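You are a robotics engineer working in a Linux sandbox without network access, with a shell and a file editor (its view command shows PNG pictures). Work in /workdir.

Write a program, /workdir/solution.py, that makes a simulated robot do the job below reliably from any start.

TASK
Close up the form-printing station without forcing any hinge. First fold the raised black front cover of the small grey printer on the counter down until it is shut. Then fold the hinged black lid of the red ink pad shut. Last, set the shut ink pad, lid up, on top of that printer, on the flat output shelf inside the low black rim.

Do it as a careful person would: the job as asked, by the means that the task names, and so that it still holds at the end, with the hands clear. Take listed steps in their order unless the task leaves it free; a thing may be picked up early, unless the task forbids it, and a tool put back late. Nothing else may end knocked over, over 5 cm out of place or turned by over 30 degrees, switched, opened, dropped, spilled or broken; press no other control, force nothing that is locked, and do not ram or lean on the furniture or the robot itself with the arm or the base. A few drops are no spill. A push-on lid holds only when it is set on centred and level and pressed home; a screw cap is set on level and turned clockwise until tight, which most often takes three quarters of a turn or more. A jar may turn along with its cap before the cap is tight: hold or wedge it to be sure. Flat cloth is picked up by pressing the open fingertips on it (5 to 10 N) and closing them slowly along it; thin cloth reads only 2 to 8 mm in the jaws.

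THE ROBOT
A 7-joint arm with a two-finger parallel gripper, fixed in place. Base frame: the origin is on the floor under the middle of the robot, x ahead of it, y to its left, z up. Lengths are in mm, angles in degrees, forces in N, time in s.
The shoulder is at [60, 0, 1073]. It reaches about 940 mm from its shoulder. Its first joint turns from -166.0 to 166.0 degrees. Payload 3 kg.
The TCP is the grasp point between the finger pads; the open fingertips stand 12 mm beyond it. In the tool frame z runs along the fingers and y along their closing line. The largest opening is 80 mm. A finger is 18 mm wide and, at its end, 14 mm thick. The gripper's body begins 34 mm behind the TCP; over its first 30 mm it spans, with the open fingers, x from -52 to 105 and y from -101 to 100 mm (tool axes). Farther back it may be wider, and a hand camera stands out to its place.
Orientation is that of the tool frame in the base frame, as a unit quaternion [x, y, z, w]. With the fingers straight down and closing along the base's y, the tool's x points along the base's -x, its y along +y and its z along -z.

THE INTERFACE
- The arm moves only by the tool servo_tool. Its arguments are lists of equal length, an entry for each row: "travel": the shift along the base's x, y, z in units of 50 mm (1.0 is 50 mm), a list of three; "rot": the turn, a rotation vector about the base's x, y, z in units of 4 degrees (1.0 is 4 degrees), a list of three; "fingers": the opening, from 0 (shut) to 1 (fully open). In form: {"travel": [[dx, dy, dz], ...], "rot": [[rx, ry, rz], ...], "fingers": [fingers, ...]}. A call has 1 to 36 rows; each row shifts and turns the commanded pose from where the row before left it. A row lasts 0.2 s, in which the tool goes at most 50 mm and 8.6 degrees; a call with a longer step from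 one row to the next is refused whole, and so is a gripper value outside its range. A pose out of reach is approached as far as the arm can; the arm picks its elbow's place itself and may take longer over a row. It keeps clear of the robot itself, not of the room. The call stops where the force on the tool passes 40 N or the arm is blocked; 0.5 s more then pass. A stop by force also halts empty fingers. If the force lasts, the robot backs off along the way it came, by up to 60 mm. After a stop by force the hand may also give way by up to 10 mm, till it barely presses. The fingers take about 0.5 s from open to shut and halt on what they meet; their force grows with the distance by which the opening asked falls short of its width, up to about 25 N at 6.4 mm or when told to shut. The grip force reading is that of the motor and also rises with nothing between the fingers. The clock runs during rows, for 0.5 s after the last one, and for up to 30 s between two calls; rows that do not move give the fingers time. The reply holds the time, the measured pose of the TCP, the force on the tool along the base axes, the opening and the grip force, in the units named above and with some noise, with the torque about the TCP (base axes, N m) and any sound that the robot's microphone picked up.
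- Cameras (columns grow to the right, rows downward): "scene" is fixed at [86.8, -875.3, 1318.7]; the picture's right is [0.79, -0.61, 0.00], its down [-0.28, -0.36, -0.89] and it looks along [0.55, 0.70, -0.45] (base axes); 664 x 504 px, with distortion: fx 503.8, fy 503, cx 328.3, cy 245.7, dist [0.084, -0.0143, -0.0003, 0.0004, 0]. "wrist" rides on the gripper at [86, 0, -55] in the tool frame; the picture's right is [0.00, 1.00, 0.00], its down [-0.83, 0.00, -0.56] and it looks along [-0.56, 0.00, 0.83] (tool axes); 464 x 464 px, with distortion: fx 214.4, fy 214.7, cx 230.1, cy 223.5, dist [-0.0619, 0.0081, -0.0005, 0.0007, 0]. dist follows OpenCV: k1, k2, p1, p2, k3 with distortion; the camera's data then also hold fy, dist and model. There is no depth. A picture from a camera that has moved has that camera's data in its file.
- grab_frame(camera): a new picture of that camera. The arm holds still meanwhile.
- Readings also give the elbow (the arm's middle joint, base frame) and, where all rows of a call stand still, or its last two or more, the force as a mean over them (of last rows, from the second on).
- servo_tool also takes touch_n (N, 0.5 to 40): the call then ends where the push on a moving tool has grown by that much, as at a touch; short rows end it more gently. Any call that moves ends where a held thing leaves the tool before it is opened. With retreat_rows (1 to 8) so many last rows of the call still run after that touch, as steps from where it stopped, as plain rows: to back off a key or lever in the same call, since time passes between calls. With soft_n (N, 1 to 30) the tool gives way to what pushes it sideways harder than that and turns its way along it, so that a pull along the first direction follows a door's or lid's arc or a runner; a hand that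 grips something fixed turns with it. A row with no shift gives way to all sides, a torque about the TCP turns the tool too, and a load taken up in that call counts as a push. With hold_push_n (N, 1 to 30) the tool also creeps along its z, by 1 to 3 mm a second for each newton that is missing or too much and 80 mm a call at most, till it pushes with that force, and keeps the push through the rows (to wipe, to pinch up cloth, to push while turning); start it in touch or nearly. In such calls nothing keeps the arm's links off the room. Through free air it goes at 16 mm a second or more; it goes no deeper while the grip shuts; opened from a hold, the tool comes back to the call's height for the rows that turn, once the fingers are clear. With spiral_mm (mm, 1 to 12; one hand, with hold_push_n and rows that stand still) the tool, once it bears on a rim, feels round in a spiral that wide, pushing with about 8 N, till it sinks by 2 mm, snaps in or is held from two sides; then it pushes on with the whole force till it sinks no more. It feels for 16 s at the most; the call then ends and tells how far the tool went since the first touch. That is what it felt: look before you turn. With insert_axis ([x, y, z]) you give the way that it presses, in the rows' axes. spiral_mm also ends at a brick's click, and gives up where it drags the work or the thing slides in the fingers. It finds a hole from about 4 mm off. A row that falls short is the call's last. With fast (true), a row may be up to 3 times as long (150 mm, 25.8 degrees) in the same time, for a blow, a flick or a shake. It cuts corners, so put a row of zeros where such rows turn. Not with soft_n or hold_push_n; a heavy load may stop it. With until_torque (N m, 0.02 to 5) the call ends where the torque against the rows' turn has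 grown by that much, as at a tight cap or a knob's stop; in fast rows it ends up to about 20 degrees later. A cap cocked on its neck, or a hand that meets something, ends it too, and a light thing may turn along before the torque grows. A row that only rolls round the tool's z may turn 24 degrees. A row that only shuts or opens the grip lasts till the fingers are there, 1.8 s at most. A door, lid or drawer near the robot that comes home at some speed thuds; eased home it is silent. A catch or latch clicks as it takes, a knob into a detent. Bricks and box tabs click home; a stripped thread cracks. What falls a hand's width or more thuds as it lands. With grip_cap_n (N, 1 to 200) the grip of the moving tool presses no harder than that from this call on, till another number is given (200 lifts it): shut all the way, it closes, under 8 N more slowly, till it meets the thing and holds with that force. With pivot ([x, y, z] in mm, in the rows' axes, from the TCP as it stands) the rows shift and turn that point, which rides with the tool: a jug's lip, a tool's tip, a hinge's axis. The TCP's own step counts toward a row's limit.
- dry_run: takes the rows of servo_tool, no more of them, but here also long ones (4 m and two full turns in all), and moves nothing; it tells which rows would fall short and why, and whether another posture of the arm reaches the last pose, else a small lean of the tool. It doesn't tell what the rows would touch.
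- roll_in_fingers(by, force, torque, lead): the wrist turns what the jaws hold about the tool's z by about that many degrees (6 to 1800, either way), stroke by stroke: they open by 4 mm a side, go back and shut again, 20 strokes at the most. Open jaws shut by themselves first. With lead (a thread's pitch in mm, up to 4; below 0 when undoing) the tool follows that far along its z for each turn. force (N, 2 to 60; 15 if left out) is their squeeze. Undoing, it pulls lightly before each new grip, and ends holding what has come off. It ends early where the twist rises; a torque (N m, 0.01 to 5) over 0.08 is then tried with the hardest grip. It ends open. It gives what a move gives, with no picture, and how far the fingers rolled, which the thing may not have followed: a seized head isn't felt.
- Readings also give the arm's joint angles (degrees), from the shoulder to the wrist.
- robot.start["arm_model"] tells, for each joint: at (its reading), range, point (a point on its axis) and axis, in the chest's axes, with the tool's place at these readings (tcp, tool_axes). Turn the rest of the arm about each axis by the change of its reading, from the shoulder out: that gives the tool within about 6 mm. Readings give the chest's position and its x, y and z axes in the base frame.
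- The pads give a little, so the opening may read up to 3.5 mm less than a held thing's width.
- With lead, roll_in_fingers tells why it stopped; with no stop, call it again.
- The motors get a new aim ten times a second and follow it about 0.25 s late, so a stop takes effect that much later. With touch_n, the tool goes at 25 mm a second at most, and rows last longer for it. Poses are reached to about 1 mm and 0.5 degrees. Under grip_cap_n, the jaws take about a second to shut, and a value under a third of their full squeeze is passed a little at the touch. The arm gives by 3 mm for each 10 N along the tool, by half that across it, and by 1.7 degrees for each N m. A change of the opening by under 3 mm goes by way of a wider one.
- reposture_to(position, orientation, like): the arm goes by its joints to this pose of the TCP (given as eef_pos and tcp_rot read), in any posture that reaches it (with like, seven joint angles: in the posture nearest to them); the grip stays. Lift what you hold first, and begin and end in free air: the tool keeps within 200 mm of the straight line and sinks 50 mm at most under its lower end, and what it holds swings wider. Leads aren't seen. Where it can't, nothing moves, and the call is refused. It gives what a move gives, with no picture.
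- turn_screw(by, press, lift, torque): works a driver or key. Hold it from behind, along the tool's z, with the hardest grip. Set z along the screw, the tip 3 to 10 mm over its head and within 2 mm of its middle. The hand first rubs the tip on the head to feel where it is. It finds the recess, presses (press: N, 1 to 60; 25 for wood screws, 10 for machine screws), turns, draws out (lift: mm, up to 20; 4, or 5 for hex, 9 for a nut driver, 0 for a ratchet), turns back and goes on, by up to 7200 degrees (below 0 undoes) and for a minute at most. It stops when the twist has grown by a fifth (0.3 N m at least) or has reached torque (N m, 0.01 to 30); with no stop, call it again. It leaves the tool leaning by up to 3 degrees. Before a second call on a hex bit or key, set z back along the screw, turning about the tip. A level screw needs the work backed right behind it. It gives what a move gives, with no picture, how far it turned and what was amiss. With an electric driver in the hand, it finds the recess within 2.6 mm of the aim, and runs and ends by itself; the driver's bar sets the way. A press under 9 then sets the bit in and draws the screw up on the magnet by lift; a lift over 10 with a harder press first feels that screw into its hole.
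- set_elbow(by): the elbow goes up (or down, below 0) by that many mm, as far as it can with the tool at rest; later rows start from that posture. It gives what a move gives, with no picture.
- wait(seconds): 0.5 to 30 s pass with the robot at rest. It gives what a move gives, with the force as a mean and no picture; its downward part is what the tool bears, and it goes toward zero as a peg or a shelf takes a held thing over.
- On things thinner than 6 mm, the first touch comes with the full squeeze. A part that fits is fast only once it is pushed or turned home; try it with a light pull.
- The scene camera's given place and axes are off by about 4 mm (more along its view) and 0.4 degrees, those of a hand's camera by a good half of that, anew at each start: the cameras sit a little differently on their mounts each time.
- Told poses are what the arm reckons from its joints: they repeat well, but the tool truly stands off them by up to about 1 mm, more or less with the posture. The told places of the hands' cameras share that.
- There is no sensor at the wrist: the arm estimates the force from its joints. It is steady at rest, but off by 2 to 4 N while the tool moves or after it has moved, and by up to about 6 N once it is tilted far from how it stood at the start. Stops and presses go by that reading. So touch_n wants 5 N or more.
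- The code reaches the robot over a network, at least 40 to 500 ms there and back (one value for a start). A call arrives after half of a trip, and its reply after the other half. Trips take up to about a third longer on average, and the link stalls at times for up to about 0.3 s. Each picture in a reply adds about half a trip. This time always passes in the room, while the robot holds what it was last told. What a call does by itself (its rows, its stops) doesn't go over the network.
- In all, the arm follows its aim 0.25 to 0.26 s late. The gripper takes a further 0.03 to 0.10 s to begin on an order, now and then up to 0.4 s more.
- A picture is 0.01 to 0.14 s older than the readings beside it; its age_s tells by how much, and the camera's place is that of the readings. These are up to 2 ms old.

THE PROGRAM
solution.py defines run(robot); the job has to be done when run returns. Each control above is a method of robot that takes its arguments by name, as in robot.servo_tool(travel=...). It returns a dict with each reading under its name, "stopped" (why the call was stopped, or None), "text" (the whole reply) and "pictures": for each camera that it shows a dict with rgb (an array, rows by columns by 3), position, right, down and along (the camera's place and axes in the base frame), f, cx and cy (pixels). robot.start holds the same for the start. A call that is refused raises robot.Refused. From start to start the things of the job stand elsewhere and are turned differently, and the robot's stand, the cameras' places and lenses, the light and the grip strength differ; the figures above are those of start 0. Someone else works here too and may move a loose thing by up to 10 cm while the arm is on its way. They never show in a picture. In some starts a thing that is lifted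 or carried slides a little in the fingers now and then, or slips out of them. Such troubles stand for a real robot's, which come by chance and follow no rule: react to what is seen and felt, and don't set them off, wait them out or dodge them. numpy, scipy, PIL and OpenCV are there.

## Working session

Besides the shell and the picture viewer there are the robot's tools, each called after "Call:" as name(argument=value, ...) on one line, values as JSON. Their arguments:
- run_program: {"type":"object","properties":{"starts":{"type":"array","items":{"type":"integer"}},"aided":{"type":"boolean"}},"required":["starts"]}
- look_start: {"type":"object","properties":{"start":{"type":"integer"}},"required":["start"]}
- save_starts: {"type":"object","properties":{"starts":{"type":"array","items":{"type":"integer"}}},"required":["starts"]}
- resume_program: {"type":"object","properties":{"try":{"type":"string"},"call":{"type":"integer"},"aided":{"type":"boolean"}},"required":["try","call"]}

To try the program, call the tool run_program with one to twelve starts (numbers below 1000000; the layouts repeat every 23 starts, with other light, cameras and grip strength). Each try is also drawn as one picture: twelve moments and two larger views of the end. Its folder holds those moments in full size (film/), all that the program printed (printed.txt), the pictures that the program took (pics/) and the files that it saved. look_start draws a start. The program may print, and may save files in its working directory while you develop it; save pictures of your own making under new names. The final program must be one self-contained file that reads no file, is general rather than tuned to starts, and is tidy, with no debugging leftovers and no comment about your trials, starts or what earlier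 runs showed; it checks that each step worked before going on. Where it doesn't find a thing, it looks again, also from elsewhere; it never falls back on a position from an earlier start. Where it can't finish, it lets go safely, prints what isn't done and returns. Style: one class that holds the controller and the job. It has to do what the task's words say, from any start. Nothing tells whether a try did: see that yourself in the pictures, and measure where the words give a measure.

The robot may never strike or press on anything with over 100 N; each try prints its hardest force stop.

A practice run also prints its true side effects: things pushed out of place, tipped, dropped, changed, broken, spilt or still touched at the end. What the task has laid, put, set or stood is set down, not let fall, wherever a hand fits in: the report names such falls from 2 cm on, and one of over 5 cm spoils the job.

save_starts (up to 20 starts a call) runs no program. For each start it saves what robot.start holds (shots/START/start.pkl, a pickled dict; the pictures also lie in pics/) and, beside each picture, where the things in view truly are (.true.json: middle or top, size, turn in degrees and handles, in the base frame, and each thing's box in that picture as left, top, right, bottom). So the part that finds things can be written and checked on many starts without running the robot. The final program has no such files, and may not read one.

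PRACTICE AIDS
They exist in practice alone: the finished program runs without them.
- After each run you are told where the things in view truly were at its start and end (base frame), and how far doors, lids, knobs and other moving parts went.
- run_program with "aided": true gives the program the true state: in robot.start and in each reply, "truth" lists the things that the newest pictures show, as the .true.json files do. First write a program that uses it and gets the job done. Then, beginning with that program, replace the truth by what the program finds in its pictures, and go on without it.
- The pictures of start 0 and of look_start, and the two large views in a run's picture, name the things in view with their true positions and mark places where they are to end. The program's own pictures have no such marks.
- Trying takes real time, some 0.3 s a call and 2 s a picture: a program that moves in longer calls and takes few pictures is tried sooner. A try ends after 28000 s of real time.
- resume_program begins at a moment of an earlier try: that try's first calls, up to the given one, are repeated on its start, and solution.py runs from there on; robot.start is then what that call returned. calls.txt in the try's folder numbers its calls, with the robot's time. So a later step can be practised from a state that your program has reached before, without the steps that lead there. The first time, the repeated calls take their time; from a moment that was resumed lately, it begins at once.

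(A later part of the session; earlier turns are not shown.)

```bash
cd /workdir && wc -l sol.py && sed -n 1,330p sol.py
```

```text
875 sol.py
"""Close up the form-printing station: shut the printer's cover, shut the ink pad, shelve the pad.

Lengths are in mm and angles in degrees. Once the printer has been found, all geometry is in the
station frame: its origin is on the floor under the middle of the cover's hinge, x points out of
the printer's front, y away from the counter's edge and z up. A pose is (position, rotation matrix),
a box is (middle, rotation matrix, half sizes) and a path is a list of poses, one for each row.
"""
import functools
import itertools

import cv2
import numpy as np
from scipy.ndimage import map_coordinates
from scipy.spatial.transform import Rotation

X, Y, UP = np.eye(3)
COUNTER_Z, COUNTER_EDGE, SHELF_Z = 760.0, -168.0, 931.0
SHELF_LOW, SHELF_HIGH = np.array([-190, -118]), np.array([-82, 118])
PAD_HALF = np.array([55.0, 36.0, 8.0])
OPEN = 80.0
LIFT = 40 * UP

# Boxes are listed by two opposite corners.
# Where the middle of the ink pad's underside may be: on the free counter, or on the printer.
FREE_COUNTER = ((104, -170, COUNTER_Z), (340, 0, COUNTER_Z))
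PRINTER_TOP = ((-190, -180, SHELF_Z), (0, 120, SHELF_Z))
# The room that the open pad may take up.
PAD_ROOM = ((121, -200, COUNTER_Z), (340, 0, 842))
# The open pad's tray and felt in its own frame (the hinge is toward y), and its lid from the hinge.
TRAY, FELT = ((-55, -36, 0), (55, 36, 7.5)), ((-50.6, -31.5, 7.5), (50.6, 31.5, 10.2))
LID = ((0.5, -54.6, 0.2), (71.5, 54.6, 8))
# Dark marks on the printer's top: the paper slot and the rim's faces that look toward the robot.
MARKS = [((-77.5, -155, 930.8), (-72.5, 155, 931)), ((-191, -125, 931), (-115, -124.8, 942)),
         ((-191, 121, 931), (-115, 121.2, 942)), ((-189.7, -121, 931), (-189.5, 121, 953))]
# What the fingertips may work on: the counter and the printer's body.
SURFACES = [((-260, -168, 700), (1500, 260, 760)), ((-196, -178, 760), (-8, 200, 931))]
# What nothing may touch: the printer's tray, cheek and rim, the paper stack and its top sheets,
# the dishes with their food, the copier and the wall.
OBSTACLES = [((0, -150, 783), (121, 175, 820)), ((0, -179, 760), (84, -151, 832)),
             ((-195, -125, 931), (-190, 125, 954)), ((-195, -125, 931), (-115, -121, 943)),
             ((133, 6, 760), (416, 240, 1055)), ((280, 0, 890), (416, 240, 1055)), ((120, -26, 980), (280, 240, 1030)),
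             ((311, -115, 760), (440, 10, 788)), ((322, -150, 760), (440, 10, 792)),
             ((340, -220, 760), (440, 10, 800)), ((331, -115, 760), (440, 10, 813)),
             ((346, -185, 760), (1500, 260, 815)), ((-950, -480, 0), (-295, 260, 1035)),
             ((-1000, 245, 0), (1500, 300, 2000))]
# The hand in the tool frame: body, upper body, connectors, side box, camera stalk and camera.
HAND = [((-23, -101, -62), (23, 101, -34)), ((-31, -102, -108), (31, 102, -62)),
        ((-36, -95, -150), (36, 95, -108)), ((-52, -21, -90), (-25, 21, -45)),
        ((31, -5, -97), (78, 5, -68)), ((76, -14, -81), (108, 14, -47))]
CAMERA = np.array([86.0, 0.0, -54.0])
# One finger in the tool frame, with y counted outward from its pad: tip, middle and root.
FINGER = [((-8.5, 0, -10), (8.5, 13.5, 12)), ((-9.5, 2, -22), (9.5, 21, -10)),
          ((-11, 8, -34), (11, 27, -22))]
# Two edges of a finger's dark pad that the wrist camera sees against the light finger.
FINGER_EDGES = [((9.7, 8.8, 8), (9.7, 8.9, -4.3)), ((7.7, 7.6, -6.4), (-5.3, 7.6, -6.4))]
WRIST_BACK, WRIST_ASIDE, WRIST_REACH = 207.0, 88.0, 700.0


class StationCloser:
    def __init__(self, robot):
        self.robot = robot
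        self.reading = robot.start
        self.origin, self.axes = np.zeros(3), np.eye(3)
        self.mount = None
        self.gap = OPEN
        self.surfaces, self.obstacles = [], []
        self.cover_angle = None
        self.pad, self.doubted = None, []
        self.held, self.taken_at = None, None
        self.hand_points = self.skin([self.box(*corners) for corners in HAND], 15)

    # ------------------------------------------------------------------ geometry

    @staticmethod
    def turn(axis, angle):
        return Rotation.from_rotvec(np.multiply.outer(angle, axis), degrees=True).as_matrix()

    @staticmethod
    def box(low, high):
        low, high = np.array(low, float), np.array(high, float)
        return (low + high) / 2, np.eye(3), (high - low) / 2

    @staticmethod
    def placed(boxes, position, rotation):
        return [(position + rotation @ middle, rotation @ axes, half) for middle, axes, half in boxes]

    @staticmethod
    def skin(boxes, spacing):
        """Points spread over the boxes' faces."""
        points = []
        for middle, axes, half in boxes:
            grid = np.array(list(itertools.product(*[np.linspace(-1, 1, int(2 * h / spacing) + 2) for h in half])))
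            points.append(middle + (grid[(abs(grid) == 1).any(1)] * half) @ axes.T)
        return np.concatenate(points)

    @staticmethod
    def distance(points, boxes):
        """Signed distance from each point to the nearest box."""
        nearest = np.full(points.shape[:-1], 1000, np.float32)
        flat = points.reshape(-1, 3).T.astype(np.float32)
        for middle, axes, half in boxes:
            beyond = abs(np.float32(axes.T) @ flat - np.float32(middle @ axes)[:, None]) - np.float32(half)[:, None]
            signed = np.sqrt((np.maximum(beyond, 0) ** 2).sum(0)) + np.minimum(beyond.max(0), 0)
            nearest = np.minimum(nearest, signed.reshape(nearest.shape))
        return nearest

    def tool(self, spin, lean=(0, 0)):
        """Fingers down with the camera toward `spin`; the wrist leans by `lean` toward x and y."""
        return self.turn([-lean[1], lean[0], 0], 1) @ self.turn(UP, spin) @ np.diag([1.0, -1.0, -1.0])

    def finger_boxes(self, gap):
        boxes = [self.box(*corners) for corners in FINGER]
        return [((middle + Y * gap / 2) * [1, side, 1], axes, half)
                for middle, axes, half in boxes for side in (-1, 1)]

    def cover(self):
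        """A flap: its hinge, its axes when shut (outward, along the hinge, off its face) and its panel."""
        return dict(hinge=921 * UP, axes=self.turn(Y, 62.4), panel=self.box((3, -149, -1), (104, 149, 3)))

    def lid(self, pad):
        axes = self.turn(UP, pad["yaw"])
        return dict(hinge=pad["foot"] + axes @ [0, 37, 8], axes=axes @ self.turn(UP, -90),
                    panel=self.box(*LID))

    def flap_box(self, flap, angle):
        return self.placed([flap["panel"]], flap["hinge"], flap["axes"] @ self.turn(-Y, angle))[0]

    def cover_boxes(self):
        return [] if self.cover_angle is None else [self.flap_box(self.cover(), self.cover_angle)]

    def pad_boxes(self, pad):
        if not pad:
            return []
        axes = self.turn(UP, pad["yaw"])
        if pad["angle"] == 0:
            return [(pad["foot"] + UP * PAD_HALF[2], axes, PAD_HALF)]
        base = self.placed([self.box(*FELT), self.box(*TRAY)], pad["foot"], axes)
        return [*base, self.flap_box(self.lid(pad), pad["angle"])]

    def movables(self):
        """The cover and the ink pad, as they were last known to stand."""
        return self.cover_boxes() + self.pad_boxes(self.pad)

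    # ------------------------------------------------------------------ planning

    def clearance(self, poses, gap, movables, touching=False, held=()):
        """Room around the hand at each pose; `touching` lets the fingers meet what they work on."""
        positions = np.array([pose[0] for pose in poses])[:, None]
        rotations = np.array([pose[1].T for pose in poses])
        fingers = positions + self.skin([*self.finger_boxes(gap), *held], 24) @ rotations
        wrist = positions + np.outer([-150, -200, -245], UP) @ rotations
        everything = self.obstacles + self.surfaces + movables
        return np.min([self.distance(positions + self.hand_points @ rotations, everything).min(1),
                       self.distance(wrist, everything).min(1) - 46,
                       self.distance(fingers, self.obstacles if touching else everything).min(1)], 0)

    def arm(self, joints):
        """The tool's pose, and each joint's point and axis, at these joint angles."""
        model = self.robot.start["arm_model"]
        rotation = self.axes.T @ np.transpose(self.robot.start["chest axes"])
        shift = self.axes.T @ (np.array(self.robot.start["chest position"]) - self.origin)
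        turns = Rotation.from_rotvec(np.array(model["axis"]) * (joints - model["at"])[:, None], degrees=True)
        points, axes = [], []
        for point, axis, turn in zip(model["point"], model["axis"], turns.as_matrix()):
            points.append(shift + rotation @ point)
            axes.append(rotation @ axis)
            rotation = rotation @ turn
            shift = points[-1] - rotation @ point
        return shift + rotation @ model["tcp"], rotation @ np.transpose(model["tool_axes"]), np.array(points), np.array(axes)

    def rehearse(self, joints, path, check_room=True):
        """The joint angles after following a path, or None where the arm can't or would brush something."""
        low, high = np.transpose(self.robot.start["arm_model"]["range"])
        low, high = np.minimum(low + 5, joints - 2), np.maximum(high - 5, joints + 2)
        links = []
        for position, rotation in path:
            for _ in range(2):
                tcp, frame, points, axes = self.arm(joints)
                jacobian = np.vstack([np.cross(axes, tcp - points).T / 300, axes.T])
                error = np.r_[(position - tcp) / 300, Rotation.from_matrix(rotation @ frame.T).as_rotvec()]
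                step = jacobian.T @ np.linalg.solve(jacobian @ jacobian.T + 1e-4 * np.eye(6), error)
                joints = joints + np.degrees(step)
            stretched = np.linalg.norm(points[4] - points[0]) > WRIST_REACH + 10
            if stretched or abs(error).max() > 0.03 or (joints < low).any() or (joints > high).any():
                return None
            links.append([*np.linspace(points[4], points[3], 5), points[4] + 25 * axes[5], points[4] - 25 * axes[5]])
        if check_room and self.distance(np.array(links), self.obstacles + self.surfaces).min() < 68:
            return None
        return joints

    def stretch(self, pose):
        """About how far the wrist must be from the shoulder to hold this pose."""
        shoulder = self.arm(self.joints())[2][0]
        span = pose[1].T @ (pose[0] - WRIST_BACK * pose[1][:, 2] - shoulder)
        return np.hypot(np.hypot(*span[:2]) - WRIST_ASIDE, span[2])

    def line(self, start, goal, step, long_way=False):
        """Rows of at most `step` from one pose to another; the tool may roll the long way round."""
        change = start[1].T @ goal[1]
        swing = np.cross(UP, change[:, 2])
        swing *= np.degrees(np.arccos(np.clip(change[2, 2], -1, 1))) / max(np.linalg.norm(swing), 1e-9)
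        rest = self.turn(swing, -1) @ change
        roll = np.degrees(np.arctan2(rest[1, 0], rest[0, 0]))
        roll -= np.copysign(360, roll) * long_way
        rows = max(np.linalg.norm(goal[0] - start[0]) / step, np.linalg.norm([*swing, roll]) / min(7, step / 2))
        shares = np.linspace(0, 1, int(rows) + 2)[1:]
        return list(zip(start[0] + np.outer(shares, goal[0] - start[0]),
                        start[1] @ self.turn(swing, shares) @ self.turn(UP, roll * shares)))

    def chain(self, poses, step):
        return [pose for start, goal in zip(poses, poses[1:]) for pose in self.line(start, goal, step)]

    @staticmethod
    def ways(start, goal):
        """Corner points from place to place: out toward the robot and up, across, and in again."""
        ways = set()
        for edge, height in itertools.product((np.inf, -70, -100, -130, -148, -175, -220), (0, 900, 950, 1000, 1050, 1110)):
            out, back = ([(x, min(y, edge), z + share * max(height - z, 0)) for share in (0.15, 1)]
                         for x, y, z in (start, goal))
            halfway = tuple(np.mean([out[1], back[1]], 0))
            ways |= {(tuple(start), first, out[1], middle, back[1], last, tuple(goal))
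                     for first, middle, last in itertools.product(out, (out[1], halfway), back)}
        return sorted(ways)

    def route(self, joints, start, goal, gap, held=(), margins=(18, 11)):
        """A short, roomy way that keeps a held thing over the counter: (path, last joint angles), or None."""
        step = 20 if held else 30
        for long_way in (False, True):
            if self.rehearse(joints, self.line(start, goal, step, long_way), False) is not None:
                break
        else:
            return None
        boxes = self.cover_boxes() + ([] if held else self.pad_boxes(self.pad))
        ends = self.clearance([start, goal], gap, boxes, held=held)

        @functools.cache
        def leg(*corners):
            """The rows between two corners, each (place, which end's turn), and the margins that they keep."""
            first, last = ((np.array(place), (start, goal)[end][1]) for place, end in corners)
            rolls = corners[0][1] != corners[1][1]
            rows = self.line(first, last, step if rolls else 0.7 * step, long_way and rolls)
            away = np.linalg.norm(np.array([row[0] for row in rows])[:, None] - [start[0], goal[0]], axis=2)
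            room = self.clearance(rows, gap, boxes, held=held) + 2
            kept = [m for m in margins if (room >= np.minimum((ends + away * m / 150).min(1), m)).all()]
            return rows + rows[-1:], kept

        def cost(choice):
            margin, way = choice
            overhang = max(0, COUNTER_EDGE + 30 - min(place[1] for place in way)) if held else 0
            return np.linalg.norm(np.diff(way, axis=0), axis=1).sum() + len(set(way)) + 12 * overhang + 6e4 / margin ** 2

        for margin, way in sorted(itertools.product(margins, self.ways(start[0], goal[0])), key=cost):
            corners = list(zip(way, (0, 0, 0, 0, 1, 1, 1)))
            pairs = [pair for pair in zip(corners, corners[1:]) if pair[0] != pair[1]]
            if all(margin in leg(*pair)[1] for pair in pairs):
                path = [row for pair in pairs for row in leg(*pair)[0]]
                after = self.rehearse(joints, path)
                if after is not None:
                    return path, after
        return None

    def first_workable(self, options, gap):
        """The first option whose poses the arm can get to and go through, with the way there."""
        for option in itertools.islice(options, 40):
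            poses = option["poses"]
            way = self.route(self.joints(), self.pose(), poses[0], gap)
            if way and self.rehearse(way[1], self.chain([poses[0], *poses], 25)) is not None:
                return dict(option, way=way[0])
        return None

    @staticmethod
    def backed(pose, length):
        return pose[0] - length * pose[1][:, 2], pose[1]

    def roll_cost(self, rotation):
        return 0.5 * (1 - rotation[:, 0] @ self.pose()[1][:, 0])

    # ------------------------------------------------------------------ moving

    def pose(self):
        return (self.axes.T @ (np.array(self.reading["eef_pos"]) - self.origin),
                self.axes.T @ Rotation.from_quat(self.reading["tcp_rot"]).as_matrix())

    def joints(self):
        return np.array(self.reading["joint angles"])

    def follow(self, path, rest=1, **options):
        """Move along a path and settle; tells why the robot stopped early, if it did."""
        poses = [self.pose(), *path, *path[-1:] * rest]
        travel = np.diff([pose[0] for pose in poses], axis=0) @ self.axes.T / 50
        turns = Rotation.from_matrix([b[1] @ a[1].T for a, b in zip(poses, poses[1:])])
        rot = turns.as_rotvec(degrees=True) @ self.axes.T / 4
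        for rows in np.array_split(np.arange(len(travel)), -(-len(travel) // 36)):
            self.reading = self.robot.servo_tool(travel=travel[rows].tolist(), rot=rot[rows].tolist(),
                                                 fingers=[self.gap / OPEN] * len(rows), **options)
            if self.reading["stopped"]:
                return self.reading["stopped"]
        return None

    def move(self, goal, step, **options):
        return self.follow(self.line(self.pose(), goal, step), **options)

    def shift(self, offset, step, **options):
        position, rotation = self.pose()
        return self.move((position + offset, rotation), step, **options)

    def set_gap(self, gap):
        if gap != self.gap:
            self.gap = gap
            self.follow([self.pose()], rest=3)

    def raise_elbow(self):
        """Undo the elbow's sideways drift; for use in free air."""
        if abs(self.joints()[2]) > 35:
            self.reading = self.robot.set_elbow(by=100)

    # ------------------------------------------------------------------ pictures

    def view(self, picture, mounted=True):
        """A picture with its camera's pose, the hand in front of it, and its light and red channels."""
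        rgb = cv2.GaussianBlur(picture["rgb"].astype(np.float32), (0, 0), 0.6)
        position, rotation = self.pose()
        if mounted:
            place, axes = position + rotation @ self.mount[0], self.mount[1] @ rotation.T
        else:
            place = self.axes.T @ (picture["position"] - self.origin)
            axes = np.array([picture["right"], picture["down"], picture["along"]]) @ self.axes
        hand = [*self.finger_boxes(self.reading["finger_gap"]), self.box(*HAND[0])]
        hand = self.placed([(middle, turn, half + 2) for middle, turn, half in hand], position, rotation)
        return dict(picture, place=place, axes=axes, hand=hand, light=np.log(rgb[..., 1] + 40),
```

```bash
cd /workdir && sed -n 330,640p sol.py
```

```text
        return dict(picture, place=place, axes=axes, hand=hand, light=np.log(rgb[..., 1] + 40),
                    red=2 * np.clip(rgb[..., 0] - 1.4 * rgb[..., 1:].max(-1), 0, None) / (rgb[..., 0] + 30))

    def snap(self):
        return self.view(self.robot.grab_frame(camera="wrist")["pictures"]["wrist"])

    def look(self, target, eye, spins=range(0, 360, 30)):
        """Bring the wrist camera to `eye` and take a picture of `target`; None if it can't get there."""
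        ray = (target - eye) / np.linalg.norm(target - eye)
        lean = -ray[:2] / max(np.hypot(*ray[:2]), 1e-9) * np.degrees(np.arccos(-ray[2]))
        rotations = sorted((self.tool(spin, lean) @ self.turn(Y, 18) for spin in spins), key=self.roll_cost)
        poses = [(eye - rotation @ CAMERA, rotation) for rotation in rotations]
        room = self.clearance(poses, self.gap, self.movables())
        plan = self.first_workable((dict(poses=[pose]) for pose, free in zip(poses, room) if free > 18), self.gap)
        if not plan or self.follow(plan["way"], rest=2):
            return None
        return self.snap()

    @staticmethod
    def project(view, points):
        seen = (points - view["place"]) @ view["axes"].T
        x, y = np.moveaxis(seen[..., :2] / np.maximum(seen[..., 2:], 1e-3), -1, 0).clip(-2, 2)
        k1, k2, p1, p2, k3 = view["dist"]
        r = x * x + y * y
        scale = 1 + r * (k1 + r * (k2 + r * k3))
        return np.stack([view["cx"] + view["f"] * (x * scale + 2 * p1 * x * y + p2 * (r + 2 * x * x)),
                         view["cy"] + view["fy"] * (y * scale + 2 * p2 * x * y + p1 * (r + 2 * y * y))], -1)

    @staticmethod
    def sample(image, pixels):
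        return map_coordinates(image, [pixels[..., 1], pixels[..., 0]], order=1, mode="nearest")

    def visible(self, view, points, screens=()):
        """Which points are in the picture and hidden neither by the hand nor by the given boxes."""
        pixels = self.project(view, points)
        seen = ((pixels > 2) & (pixels < np.array(view["light"].shape[::-1]) - 3)).all(-1)
        for middle, axes, half in [*view["hand"], *screens]:
            eye, ray = (view["place"] - middle) @ axes, (points - view["place"]) @ axes + 1e-9
            ends = np.stack([(-half - eye) / ray, (half - eye) / ray])
            enters, leaves = ends.min(0).max(-1), ends.max(0).min(-1)
            seen &= (enters > leaves) | (leaves < 0) | (enters > 1)
        return seen

    def scan(self, view, channel, area, step, yaws, rate):
        """Rate every place and heading in a level box, seen from above: (score, place, yaw), best first."""
        centre, _, half = area
        count = int((np.linalg.norm(half) + 70) / step)
        steps = np.arange(-count, count + 1) * step
        offsets = np.stack([*np.meshgrid(steps, steps), np.zeros((len(steps),) * 2)], -1)
        seen = self.visible(view, centre + offsets)
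        allowed = (seen & (abs(offsets) <= half).all(-1)).astype(np.uint8)
        if not allowed.any():
            return []
        plane = self.sample(view[channel], self.project(view, centre + offsets))
        plane[~seen] = np.median(plane[seen])
        found = []
        for yaw in yaws:
            warp = cv2.getRotationMatrix2D((count, count), float(yaw), 1)
            rating = rate(cv2.warpAffine(plane, warp, plane.shape, borderMode=cv2.BORDER_REPLICATE))
            _, score, _, (column, row) = cv2.minMaxLoc(rating, cv2.warpAffine(allowed, warp, plane.shape))
            found.append((score, centre + self.turn(UP, yaw) @ [column - count, row - count, 0] * step, float(yaw)))
        return sorted(found, key=lambda entry: -entry[0])

    def edges(self, view, boxes, screens=(), glossy=False):
        """The visible pieces of the boxes' joint outline: (points, outward directions in the picture, doubt).

        Doubt is what an edge counts that shows the wrong way round. Glossy boxes may be lighter than
        what lies behind them, and they also show the edges between their faces.
        """
        points, normals, doubts = [np.zeros((0, 4, 3))], [np.zeros((0, 4, 2))], []
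        for index, (middle, axes, half) in enumerate(boxes):
            eye = (view["place"] - middle) @ axes
            others = [*boxes[:index], *boxes[index + 1:]]
            for k, a, b in itertools.product(range(3), (-1, 1), (-1, 1)):
                i, j = (k + 1) % 3, (k + 2) % 3
                faces = int(a * eye[i] > half[i]) + int(b * eye[j] > half[j])
                if not 1 <= faces <= 1 + glossy or half[k] < 5:
                    continue
                count = 4 * int(np.clip(half[k] / 8, 1, 9))
                along = ((np.arange(count).reshape(-1, 4, 1) + 0.5) * 2 / count - 1) * half[k]
                edge = middle + a * half[i] * axes[:, i] + b * half[j] * axes[:, j] + along * axes[:, k]
                out = np.cross(axes[:, k], edge[0, 0] - view["place"])
                out *= np.sign(out @ (edge[0, 0] - middle)) / np.linalg.norm(out)
                beside = edge + 2 * out
                behind = 2 * beside - view["place"]
                edge = edge[(self.visible(view, beside, screens) & self.visible(view, behind, others)).all(1)]
                pixels = self.project(view, edge)
                normal = (self.project(view, edge + axes[:, k]) - pixels)[..., ::-1] * [1, -1]
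                normal *= np.sign((normal * (self.project(view, edge + out) - pixels)).sum(-1, keepdims=True))
                points.append(edge)
                normals.append(normal / (np.linalg.norm(normal, axis=-1, keepdims=True) + 1e-9))
                doubts += [faces / 2 if glossy else -1] * len(edge)
        return np.concatenate(points), np.concatenate(normals), np.array(doubts)

    def contrast(self, view, channel, points, normals, doubts, reach):
        """How much darker, or redder, the picture is just inside each piece of edge than just outside."""
        pixels = self.project(view, points)
        outside, inside = (self.sample(view[channel], pixels + side * reach * normals).mean(-1) for side in (1, -1))
        step = outside - inside if channel == "light" else inside - outside
        return np.maximum(step, -doubts * step)

    def align(self, view, outlines, pivot, span, turn_span, least):
        """Shift and turn outlines, level, onto the picture's edges: (shift, turn, share that fits).

        The share is out of the pieces in sight, but out of no fewer than `least`.
        """
        if sum(len(outline[1]) for outline in outlines) < 4:
            return np.zeros(3), 0.0, 0.0
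        moves = np.array(list(itertools.product(np.linspace(-1, 1, 7), repeat=3))) * [span, span, turn_span]
        pixel = np.linalg.norm(pivot - view["place"]) / view["f"]
        best = np.zeros(3)
        for scale in (1, 0.5, 0.25, 0.1, 0.04):
            trials = best + moves * scale
            turns = self.turn(-UP, trials[:, 2])[:, None]
            pivots = pivot + (trials * [1, 1, 0])[:, None, None]
            reach = max(1.3, 0.3 * span * scale / pixel)
            steps = np.hstack([self.contrast(view, channel, (points - pivot) @ turns + pivots, *rest, reach)
                               for channel, points, *rest in outlines])
            index = np.tanh(steps / 0.5).sum(1).argmax()
            best = trials[index]
        plain = np.hstack([outline[3] for outline in outlines]) < 1
        return best * [1, 1, 0], best[2], float((steps[index, plain] > 0.1).sum() / max(plain.sum(), least))

    # ------------------------------------------------------------------ finding things

    def calibrate_camera(self):
        """Find where the wrist camera really sits, by the edges of the open fingers' dark pads."""
        view = self.view(self.robot.start["pictures"]["wrist"], mounted=False)
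        position, rotation = self.pose()
        edges = np.array([np.linspace(*ends, 12) for ends in FINGER_EDGES]) + Y * self.reading["finger_gap"] / 2
        points = position + np.concatenate([edges * [1, -1, 1], edges]).reshape(-1, 1, 3) @ rotation.T
        outward = np.repeat([[[-1, 0]], [[1, 0]]], len(points) // 2, 0)
        moves = np.array(list(itertools.product(np.linspace(-1, 1, 9), repeat=3)))
        best = np.zeros(3)
        for span in (10, 5, 2.5, 1.2, 0.6):
            trials = best + span * moves
            steps = self.contrast(view, "light", points - trials[:, None, None], outward, -1, max(1, span / 2))
            best = trials[np.tanh(steps / 0.5).sum(1).argmax()]
        self.mount = (view["place"] + best - position) @ rotation, view["axes"] @ rotation

    def fit_printer(self, view, origin, yaw, span):
        """Refine a guess at the station frame: (share of the marks that fits, origin, yaw)."""
        middle = np.array([-100, 0, SHELF_Z])
        for span in (span, 5):
            marks = self.placed([self.box(*corners) for corners in MARKS], origin, self.turn(UP, yaw))
            pivot = origin + self.turn(UP, yaw) @ middle
            shift, turn, share = self.align(view, [("light", *self.edges(view, marks))], pivot, span, span / 4, 44)
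            yaw += turn
            origin = pivot + shift - self.turn(UP, yaw) @ middle
        return share, origin, yaw

    def spot_printer(self, view, radius):
        """Search for the long dark slot in a plain light top, with the dark front beside it."""
        def rate(plane):
            groove = np.minimum(np.roll(plane, 2, 1), np.roll(plane, -2, 1)) - plane
            slot = cv2.blur(cv2.dilate(groove, np.ones((1, 3))).clip(0, 0.2), (1, 77)) / 0.2
            shade = cv2.blur(plane, (11, 61))
            front = (np.roll(shade, -9, 1) - np.roll(shade, -30, 1)).clip(0, 0.5) / 0.5
            rough = cv2.blur(abs(plane - np.roll(plane, 1, 1)).clip(0, 0.2), (5, 51)) / 0.2
            return slot * front - np.roll(rough, 6, 1) - np.roll(rough, -6, 1)

        base = -self.axes.T @ self.origin
        area = self.box((-radius, -radius, SHELF_Z), (radius, radius, SHELF_Z))
        slots = [(slot, yaw) for _, slot, yaw in self.scan(view, "light", area, 4, range(0, 360, 3), rate)
                 if (slot - base) @ self.turn(UP, yaw)[:, 1] > 300 and np.hypot(*(slot - base)[:2]) < 1050]
        fits = [self.fit_printer(view, slot - self.turn(UP, yaw) @ [-75, along, SHELF_Z], yaw, 20)
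                for slot, yaw in slots[:3] for along in (-60, -30, 0, 30, 60)]
        return max(fits, key=lambda fit: fit[0], default=(0, None, None))

    def set_frame(self, origin, yaw):
        """Take a pose given in the present frame as the station frame."""
        self.origin, self.axes = self.origin + self.axes @ origin, self.axes @ self.turn(UP, yaw)
        cover = self.cover()
        front = self.placed([self.box((-8, -179, -60), (100, 200, -1))], cover["hinge"], cover["axes"])
        self.surfaces = [self.box(*corners) for corners in SURFACES] + front
        self.obstacles = [self.box(*corners) for corners in OBSTACLES]

    def overviews(self):
        """The start's pictures, then pictures from high up, outward from where the scene camera looks."""
        scene = self.robot.start["pictures"]["scene"]
        yield from [self.view(self.robot.start["pictures"]["wrist"]), self.view(scene, mounted=False)]
        aim = scene["position"] + scene["along"] * (850 - scene["position"][2]) / scene["along"][2]
        for aside in (0, 40, -40, 80, -80):
            heading = np.degrees(np.arctan2(aim[1], aim[0])) + aside
            out = self.turn(UP, heading) @ X
            view = self.look(750 * out + 850 * UP, 450 * out + 1280 * UP, [heading + 180])
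            if view:
                yield view

    def find_station(self):
        self.calibrate_camera()
        for overview in self.overviews():
            share, origin, yaw = self.spot_printer(overview, 1000)
            if share < 0.6:
                continue
            self.set_frame(origin, yaw)
            self.set_gap(0)
            for eye in ([-20, -200, 1180], [-70, -260, 1170]):
                view = self.look(np.array([-20, -70, SHELF_Z]), np.array(eye, float), [-90])
                if not view:
                    continue
                share, origin, yaw = self.spot_printer(view, 220)
                if share > 0.75 and np.linalg.norm(origin) < 120:
                    self.set_frame(origin, yaw)
                    return
            self.origin, self.axes = np.zeros(3), np.eye(3)
            self.surfaces, self.obstacles = [], []
        raise RuntimeError("the printer wasn't found")

    def flap_angle(self, view, flap, angles, screens=()):
        """The angle at which a flap's edges stand out most: (their strength, that angle)."""
        def strength(angle):
            steps = self.contrast(view, "light", *self.edges(view, [self.flap_box(flap, angle)], screens, True), 1.5)
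            return (np.tanh(steps / 0.25) - 0.3).sum()

        return max((strength(angle), float(angle)) for angle in angles)

    def fit_pad(self, view, pad, span, by_lid=False):
        """Refine a guess at the ink pad's place; `share` tells how much of its outline the picture shows."""
        for span in (span, 3):
            *base, lid = self.pad_boxes(pad)
            outlines = [("red", *self.edges(view, base[:1], [lid, *self.cover_boxes()]))]
            if by_lid or not base:
                outlines.append(("light", *self.edges(view, [*base[1:], lid], self.cover_boxes(), True)))
            shift, turn, share = self.align(view, outlines, pad["foot"], span, 0.8 * span, 15)
            pad = dict(pad, foot=pad["foot"] + shift, yaw=pad["yaw"] + turn, share=share)
        return pad

    def spot_pad(self, view, area):
        """Search a level area for the open pad's red felt, or else for the shut pad's oblong top."""
        def red(plane):
            return cv2.blur(plane, (51, 31))

        def oblong(plane):
            sides = []
            for axis, half, length in ((0, 18, (45, 1)), (1, 27, (1, 29))):
                step = cv2.blur(np.roll(plane, 2, axis) - np.roll(plane, -2, axis), length)
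                sides += [np.roll(np.tanh(np.maximum(way * step, -0.4 * way * step) / 0.3), way * half, axis)
                          for way in (1, -1)]
            rough = cv2.blur(abs(cv2.Laplacian(plane, -1)), (47, 29))
            return np.mean(sides, 0) + np.min(sides, 0) - 10 * rough

        middle, axes, half = self.box(*area)
        fits = []
        for score, felt, yaw in self.scan(view, "red", (middle + 10 * UP, axes, half), 2, range(0, 180, 4), red)[:1]:
            for side in (0, 180) if score > 0.08 else ():
                pad = dict(foot=felt - 10 * UP, yaw=yaw + side, angle=90)
                for span, angles in ((14, np.arange(8, 179, 3)), (6, np.arange(8, 179, 2)), (3, None)):
                    pad = self.fit_pad(view, pad, span)
                    angles = pad["angle"] + np.arange(-3, 3.1, 0.5) if angles is None else angles
                    strength, pad["angle"] = self.flap_angle(view, self.lid(pad), angles, self.pad_boxes(pad)[:2])
                fits.append((strength + 20 * pad["share"], pad))
        if not fits:
            for _, top, yaw in self.scan(view, "light", (middle + 16 * UP, axes, half), 2, range(0, 180, 4), oblong)[:3]:
                pad = self.fit_pad(view, dict(foot=top - 16 * UP, yaw=yaw, angle=0), 6)
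                fits.append((pad["share"], pad))
        return max(fits, key=lambda fit: fit[0])[1] if fits else None

    def find_pad(self, areas=(FREE_COUNTER, PRINTER_TOP)):
        """Look for the ink pad from above, and from other sides until its outline is plain."""
        for eye, area in itertools.product(([0, -65, 240], [-50, -130, 210], [70, -120, 210], [0, -90, 330]), areas):
            around = self.box(*area)[0]
            view = self.look(around, around + eye)
            pad = view and self.spot_pad(view, area)
            if pad and pad["share"] > 0.7:
                self.pad = pad
                self.raise_elbow()
                return pad
        raise RuntimeError("the ink pad isn't to be seen")

    @staticmethod
    def apart(pad, other):
        return np.linalg.norm(pad["foot"] - other["foot"]) + abs((pad["yaw"] - other["yaw"] + 90) % 180 - 90)

    def pad_stayed(self, tolerance):
        """Look once more from close by, in case the pad was moved while the arm came.

        The look is held to less where it has raised a false alarm about the same place before.
        """
        pad = self.fit_pad(self.snap(), self.pad, 8, by_lid=True)
        alarms = sum(self.apart(self.pad, doubted) < 4 and abs(self.pad["angle"] - doubted["angle"]) < 6
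                     for doubted in self.doubted)
        if pad["share"] > 0.5 - 0.17 * alarms and self.apart(pad, self.pad) < tolerance + 4 * alarms:
            return self.pad if alarms else pad
        self.doubted.append(self.pad)
        return None

    # ------------------------------------------------------------------ folding a flap

    def fingertip_on(self, flap, angle, radius, offset, rotations):
        """Poses at which the shut fingers rest on a flap's outer face, their tip coming this near the hinge."""
        axes = flap["axes"] @ self.turn(-Y, angle)
        length, _, face = flap["panel"][0] + flap["panel"][2]
        frames = np.transpose(rotations, (0, 2, 1)) @ axes
        points = self.skin(self.finger_boxes(0), 6)
        outward = radius - (points[points[:, 2] > 11] @ frames)[..., 0].min(1)
        points = points @ frames
        depth = np.where(points[..., 0] + outward[:, None] < length + 1, -points[..., 2], -np.inf).max(1)
        local = np.column_stack([outward, offset - 10 * frames[:, 2, 1], face + depth])
        return list(zip(flap["hinge"] + local @ axes.T, rotations))

    def fold_options(self, flap, angles, radii, offsets, others):
        """Ways to get behind a flap and push it through `angles`, the roomiest and plainest first."""
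        leans = np.array([(0, 0)] + [size * self.turn(UP, toward)[:2, 0] for size in (12, 24, 35, 45)
                                     for toward in range(0, 360, 45)])
        spins = np.arange(0, 360, 15)
        rotations = np.array([self.tool(spin, lean) for spin in spins for lean in leans])
        behind = (flap["axes"] @ self.turn(-Y, angles[0]))[:, 2]
        above = UP - 1.2 * min(0, behind @ UP + 0.3) * behind

        def room(poses, angle, shift=0):
```

```bash
cd /workdir && sed -n 640,1000p sol.py; cat dbg.py; cat ed.py; cat lg.sh
```

```text
        def room(poses, angle, shift=0):
            poses = [(position + shift, rotation) for position, rotation in poses]
            return self.clearance(poses, 0, [*others, self.flap_box(flap, angle)], touching=True)

        def entry_room(poses, margin):
            return np.min([room(poses, angles[0], margin * behind + rise * above) for rise in (0, 30)], 0)

        ranked = []
        for offset, dislike in offsets:
            first, last = (self.fingertip_on(flap, angles[end], radii[end], offset, rotations) for end in (0, -1))
            glancing = np.clip(0.75 + rotations[:, :, 2] @ flap["axes"][:, 2], 0, None)
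            values = np.minimum([entry_room(first, 9), room(last, 0)], 16) - [0 * glancing, 20 * glancing]
            values = values.reshape(2, len(spins), -1) - 0.12 * np.hypot(*leans.T)
            for spin, worth, choice in zip(spins, values.max(2).T, values.argmax(2).T):
                worth = min(worth) + 0.3 * max(worth) - dislike - self.roll_cost(self.tool(spin))
                ranked.append((worth, offset, spin, leans[choice]))
        for _, offset, spin, ends in sorted(ranked, key=lambda entry: -entry[0]):
            arc = [self.fingertip_on(flap, angle, radius, offset, self.tool(spin, lean)[None])[0]
                   for angle, radius, lean in zip(angles, radii, np.linspace(*ends, len(angles)))]
            spare, margin = max((min(entry_room(arc[:1], margin)[0], margin), margin) for margin in range(4, 15, 2))
            spare = min(spare, *(room([pose], angle)[0] for pose, angle in zip(arc, angles)))
            if spare > 3.5:
                entry = [(arc[0][0] + margin * behind + rise * above, arc[0][1]) for rise in (30, 0)]
                yield dict(poses=entry + arc, room=spare, how=(offset, spin, *ends, margin))

    def fold(self, flap, plan, slack, still_there=lambda: True):
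        """Get behind the flap, push it along its arc and ease it home; true if it stops as a shut flap does."""
        hover, entry, *arc, shut = plan["poses"]
        if self.follow(plan["way"], rest=2) or not still_there():
            return False
        if self.move(entry, 5, touch_n=8) or not still_there():
            self.move(hover, 10)
            return False
        off_face = flap["axes"][:, 2]
        home = False
        if not self.follow(self.chain([entry, *arc, (shut[0] + 5 * off_face, shut[1])], 5), touch_n=9):
            touched = self.move((shut[0] - 7 * off_face, shut[1]), 0.4, rest=0, touch_n=5)
            home = bool(touched) and (self.pose()[0] - shut[0]) @ off_face < slack
        self.shift(25 * off_face - 25 * self.pose()[1][:, 2], 12)
        return home

    def shut_cover(self):
        cover = self.cover()
        self.set_gap(0)
        angles = np.linspace(108, 0, 13)
        for _ in range(3):
            self.cover_angle = 100
            options = self.fold_options(cover, angles, np.linspace(68, 58, 13), [(-110, 0)], [self.box(*PAD_ROOM)])
            plan = self.first_workable(options, 0)
            if plan and self.fold(cover, plan, 4):
                self.cover_angle = 0
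                return
        raise RuntimeError("the printer's cover wouldn't shut")

    def shut_lid(self):
        for _ in range(6):
            pad = self.find_pad()
            if pad["angle"] == 0:
                return
            lid = self.lid(pad)
            angles = np.linspace(pad["angle"], 0, 13)
            radii = np.interp(angles, [0, 35, 75], [46, 48, 62])
            self.set_gap(0)
            options = self.fold_options(lid, angles, radii, [(0, 0), (-30, 4), (30, 4)], self.cover_boxes())
            plan = self.first_workable(options, 0)
            if not plan:
                raise RuntimeError("there is no room to reach behind the ink pad's lid")
            if self.fold(lid, plan, 2, lambda: self.pad_stayed(max(5, plan["room"] - 3))):
                self.pad = dict(pad, angle=0)
        raise RuntimeError("the ink pad's lid wouldn't shut")

    # ------------------------------------------------------------------ shelving the pad

    def grips(self):
        """Grips across the pad's width, in its own frame, each with a place on the shelf that it can reach."""
        grips = []
        for side, tilt, along in itertools.product((0, 180), range(-30, 31, 5), (-20, 0, 20)):
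            rotation = self.tool(side) @ self.turn(Y, tilt)
            position = np.array([along, 0, 1.5 + 12 * abs(rotation[2, 2]) + 8.5 * abs(rotation[2, 0])])
            for y, yaw in itertools.product((0, -25, -48), (90, -90)):
                spot = (np.array([-127, y, SHELF_Z]), self.turn(UP, yaw))
                pose = (spot[0] + spot[1] @ position, spot[1] @ rotation)
                if self.stretch(pose) < WRIST_REACH and self.clearance([pose], OPEN, [], touching=True)[0] > 1:
                    dislike = 0.1 * abs(tilt) + 0.12 * abs(along) + 0.05 * abs(y)
                    grips.append(dict(position=position, rotation=rotation, spot=spot, release=pose, dislike=dislike))
        return grips

    def grasps(self, grips, pad):
        """The grips as poses on this pad, with their room and worth, best first."""
        axes = self.turn(UP, pad["yaw"])
        poses = [(pad["foot"] + axes @ grip["position"], axes @ grip["rotation"]) for grip in grips]
        rooms = self.clearance(poses, OPEN, self.cover_boxes(), touching=True)
        return sorted((dict(grip, poses=[self.backed(pose, 45), pose], room=room, worth=min(room, 12) - grip["dislike"])
                       for grip, pose, room in zip(grips, poses, rooms)), key=lambda grasp: -grasp["worth"])

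    def pad_in_hand(self, grip):
        return self.placed([(UP * PAD_HALF[2] - grip["position"], np.eye(3), PAD_HALF)], np.zeros(3), grip["rotation"].T)

    def plan_grasp(self, grips, pad, least_room):
        """The best grasp from which the arm can also carry the pad to the shelf."""
        for grasp in [grasp for grasp in self.grasps(grips, pad) if grasp["room"] > least_room][:20]:
            hover, pose = grasp["poses"]
            way = self.route(self.joints(), self.pose(), hover, OPEN)
            lifted, above = ((p[0] + LIFT, p[1]) for p in (pose, grasp["release"]))
            joints = way and self.rehearse(way[1], self.chain([hover, pose, lifted], 25))
            carry = joints is not None and self.route(joints, lifted, above, OPEN, self.pad_in_hand(grasp))
            if carry and self.rehearse(carry[1], self.line(above, grasp["release"], 25)) is not None:
                return dict(grasp, way=way[0])
        return None

    def slide_pad(self, grips, pad):
        """Press a fingertip on the shut pad and slide it to where the hand has room to grasp it."""
        def worth(foot):
            there = dict(pad, foot=foot)
            free = min(self.distance(self.skin(self.pad_boxes(there), 20), self.obstacles).min(), 16)
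            best = max(min(grasp["room"], free) - 0.3 * grasp["dislike"] for grasp in self.grasps(grips, there))
            return best - 0.03 * np.linalg.norm(foot - pad["foot"])

        feet = [np.array([x, y, COUNTER_Z]) for x in range(184, 269, 6) for y in range(-130, -89, 10)]
        travel = max(feet, key=worth) - pad["foot"]
        tip = self.skin(self.finger_boxes(0), 30)
        options = []
        for (lean, nearer), spin in itertools.product(((0, 0), (12, 0), (12, 15), (24, 15), (35, 20)), range(0, 360, 15)):
            rotation = self.tool(spin, (0, -lean))
            points = tip @ rotation.T
            lowest = points[points[:, 2] < points[:, 2].min() + 1].mean(0)
            pose = (pad["foot"] + [0, -nearer, 2 * PAD_HALF[2]] - lowest, rotation)
            stops = [(pose[0] + 25 * UP, pose[1]), pose, (pose[0] + travel, pose[1])]
            room = self.clearance(stops, 0, self.movables(), touching=True).min()
            if room > 5:
                options.append(dict(poses=stops, worth=min(room, 16) - 0.15 * (lean + nearer) - self.roll_cost(rotation)))
        self.set_gap(0)
        plan = self.first_workable(sorted(options, key=lambda option: -option["worth"]), 0)
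        if not plan:
            raise RuntimeError("there is no room to reach the ink pad")
        if self.follow(plan["way"], rest=2) or not self.pad_stayed(10):
            return
        position, rotation = plan["poses"][1]
        if not self.move((position + 4 * UP, rotation), 5, touch_n=8) and self.shift(-10 * UP, 0.8, rest=0, touch_n=5):
            self.shift(travel, 5, hold_push_n=7)
            self.pad = dict(pad, foot=pad["foot"] + travel)
        self.shift(35 * UP, 12)

    def holding(self):
        return abs(self.reading["finger_gap"] - 2 * PAD_HALF[1]) < 5

    def pick_up(self, grasp):
        self.set_gap(OPEN)
        pad = not self.follow(grasp["way"], rest=2) and self.pad_stayed(8)
        if not pad:
            return False
        axes = self.turn(UP, pad["yaw"])
        pose = (pad["foot"] + axes @ grasp["position"], axes @ grasp["rotation"])
        self.move(self.backed(pose, 26), 10)
        self.move(pose, 3, touch_n=7)
        if self.pose()[0][2] - pose[0][2] < 3:
            self.set_gap(0)
            if self.holding():
                self.held, self.taken_at, self.pad = self.pad_in_hand(grasp), pose, None
                self.shift(LIFT, 10)
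                return True
            self.set_gap(OPEN)
        self.move(self.backed(self.pose(), 45), 12)
        return False

    def carry(self, pose):
        """Bring the held pad over a pose; false if it left the fingers or there is no way."""
        above = (pose[0] + LIFT, pose[1])
        for _ in range(3):
            way = self.holding() and self.route(self.joints(), self.pose(), above, OPEN, self.held, (18, 11, 5))
            if not way or not self.follow(way[0], rest=2):
                break
        return self.holding() and np.linalg.norm(self.pose()[0] - above[0]) < 8

    def set_down(self, pose):
        """Lower the pad until the surface bears it, let go and back off."""
        self.move((pose[0] + 8 * UP, pose[1]), 5, touch_n=7)
        if self.holding():
            self.move((pose[0] - 6 * UP, pose[1]), 1, rest=0, touch_n=5)
        self.set_gap(OPEN)
        self.held = None
        self.shift(20 * UP, 7)
        self.move(self.backed(self.pose(), 35), 15)

    def let_go(self):
        """Put the pad back where it was taken from, if it is still in the hand."""
        if self.held and self.holding() and self.carry(self.taken_at):
            self.set_down(self.taken_at)
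        if not self.holding():
            self.held = None

    def on_shelf(self, pad):
        corners = self.skin(self.pad_boxes(pad), 200)[:, :2]
        return pad["angle"] == 0 and (corners > SHELF_LOW).all() and (corners < SHELF_HIGH).all()

    def shelve_pad(self):
        grips, pad, least_room = self.grips(), self.pad, 6
        for _ in range(9):
            areas = (FREE_COUNTER, PRINTER_TOP)
            if self.on_shelf(pad):
                return
            if pad["angle"] > 0:
                self.shut_lid()
                pad = self.pad
                continue
            grasp = self.plan_grasp(grips, pad, least_room)
            if not grasp:
                self.slide_pad(grips, pad)
                least_room = max(least_room - 2, 1)
            elif self.pick_up(grasp):
                if self.carry(grasp["release"]):
                    self.snap()
                    self.set_down(grasp["release"])
                    areas = (PRINTER_TOP, FREE_COUNTER)
                self.let_go()
            pad = self.find_pad(areas)
        if not self.on_shelf(pad):
            raise RuntimeError("the ink pad wouldn't be brought inside the rim")

    # ------------------------------------------------------------------ the job

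    def work(self):
        steps = [("find the printer", self.find_station), ("shut the printer's cover", self.shut_cover),
                 ("shut the ink pad", self.shut_lid), ("set the ink pad on the shelf", self.shelve_pad)]
        for index, (_, step) in enumerate(steps):
            try:
                step()
            except (RuntimeError, self.robot.Refused) as trouble:
                self.let_go()
                print(f"Stopped: {trouble}. Not done: {'; '.join(name for name, _ in steps[index:])}.")
                return
        print("Done: the cover and the ink pad are shut, and the pad lies on the output shelf.")


def run(robot):
    StationCloser(robot).work()


# ---- development wrapper
import pickle as _pk, time as _tm
np.set_printoptions(precision=1, suppress=True, linewidth=220, legacy='1.25')
import builtins as _b
_log=open('log.txt','w')
def _p(*a): _b.print(*a,file=_log,flush=True)
class Dbg(StationCloser):
    def __init__(s, robot):
        super().__init__(robot); s.T = {}; s.views = []; s.upd(robot.start); s.lastpad=None
    def upd(s, r):
        for t in r.get('truth') or []: s.T[t['name']] = t
    def tp(s):
        p = s.T.get('ink pad')
        if not p: return ''
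        yaw = np.degrees(np.arctan2(s.axes[1, 0], s.axes[0, 0]))
        return f"TRUE pad {s.axes.T@(np.array(p['centre'])-s.origin)} yaw {(p['yaw']-yaw+180)%360-180:.0f} tilt {p['tilt']} lid {s.T.get('ink pad lid',{}).get('now')} cov {s.T.get('printer cover',{}).get('now')}"
    def follow(s, path, rest=1, **k):
        r = super().follow(path, rest, **k); s.upd(s.reading); d = s.reading
        _p(f"  t{d['time']} n{len(path)} {k or ''} at {s.pose()[0]} err {s.pose()[0]-path[-1][0]} F {s.axes.T@d['contact_force']} gap {d['finger_gap']} q {np.round(d['joint angles']).astype(int)} {s.tp()} {'HEARD '+str(d['heard']) if d.get('heard') else ''} {'STOP '+r[:90] if r else ''}")
        return r
    def raise_elbow(s):
        q=s.joints();super().raise_elbow()
        if abs(q[2])>35:_p('elbow',q,s.joints(),s.reading['text'][:200])
    def snap(s):
        g = s.robot.grab_frame(camera='wrist'); s.upd(g); p = g['pictures']['wrist']
        s.views.append(dict(picture=p, reading={k: v for k, v in s.reading.items() if k not in ('pictures', 'truth')}, origin=s.origin, axes=s.axes, truth=dict(s.T), pad=s.pad, held=s.held, tag=s.tag))
        return s.view(p)
    tag=''
    def set_frame(s, origin, yaw):
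        super().set_frame(origin, yaw)
        c = s.T.get('printer cover'); sh = s.T.get('printer output shelf')
        _p('frame', s.origin, round(np.degrees(np.arctan2(s.axes[1, 0], s.axes[0, 0])),2), 'mount', s.mount[0], ('TRUE pivot', s.axes.T@(np.array(c['pivot'])-s.origin), sh and sh['yaw']) if c else '')
    def spot_printer(s,*a):
        r=super().spot_printer(*a);_p('spot_printer',r);return r
    def spot_pad(s, *a):
        r = super().spot_pad(*a); _p('spot_pad', r, s.tp()); s.views[-1]['tag']='spot'; s.views[-1]['fit']=r; s.views[-1]['around']=a[1]; return r
    def pad_stayed(s, tol):
        s.keep=None
        r = super().pad_stayed(tol); _p('stayed', bool(r), s.keep, s.tp()); s.views[-1]['tag']='stay'; s.views[-1]['fit']=s.keep; return r
    def fit_pad(s,*a,**k):
        s.keep=super().fit_pad(*a,**k);return s.keep
    def first_workable(s, o, gap):
        t=_tm.process_time(); r = super().first_workable(o, gap)
        if not r or 'how' in r or 'worth' in r: _p('plan', r and {k: v for k, v in r.items() if k not in ('poses', 'way')}, round(_tm.process_time()-t,1),'s')
        return r
    def plan_grasp(s, g, p, *a):
        t=_tm.process_time(); r = super().plan_grasp(g, p, *a)
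        _p('grasp', r and (r['position'], r['rotation'][:,2], r['rotation'][:,0], r['spot'][0], round(float(r['room']),1)), 'best room', round(float(max(x['room'] for x in s.grasps(g,p))),1), round(_tm.process_time()-t,1),'s'); return r
    def fold(s, flap, plan, *a):
        r = super().fold(flap, plan, *a); _p('fold', r, 'shut pose', plan['poses'][-1][0]); return r
def run(robot):
    j = Dbg(robot); _pk.dump(robot.start, open('start.pkl', 'wb'))
    try: j.work()
    finally: _pk.dump(j.views, open('views.pkl', 'wb'))
import re,sys
def sub(old,new,f='sol.py'):
    s=open(f).read();assert s.count(old)==1,(s.count(old),old[:60]);open(f,'w').write(s.replace(old,new))
def method(name,new,f='sol.py'):
    s=open(f).read();m=re.search(r'^    def %s\(.*?(?=^    def |^    @|^    # ---|^\ndef |\Z)'%name,s,re.S|re.M);assert m,name
    open(f,'w').write(s[:m.start()]+(new.strip('\n')+'\n\n' if new.strip() else '')+s[m.end():])
#!/bin/bash
# compact log
sed -e 's/ q \[[^]]*\]//' -e 's/TRUE pad/P/' -e 's/stopped in row/row/' -e 's/the force on the tool changed by as much.*/touch/' -e "s/array//g" -e 's/\([0-9]\.[0-9][0-9]\)[0-9]*/\1/g' -e 's/  */ /g' -e 's/\[ /[/g' -e "s/'//g" -e 's/ err \[[^]]*\]//' runs/$1/log.txt | cut -c1-${2:-200}
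```

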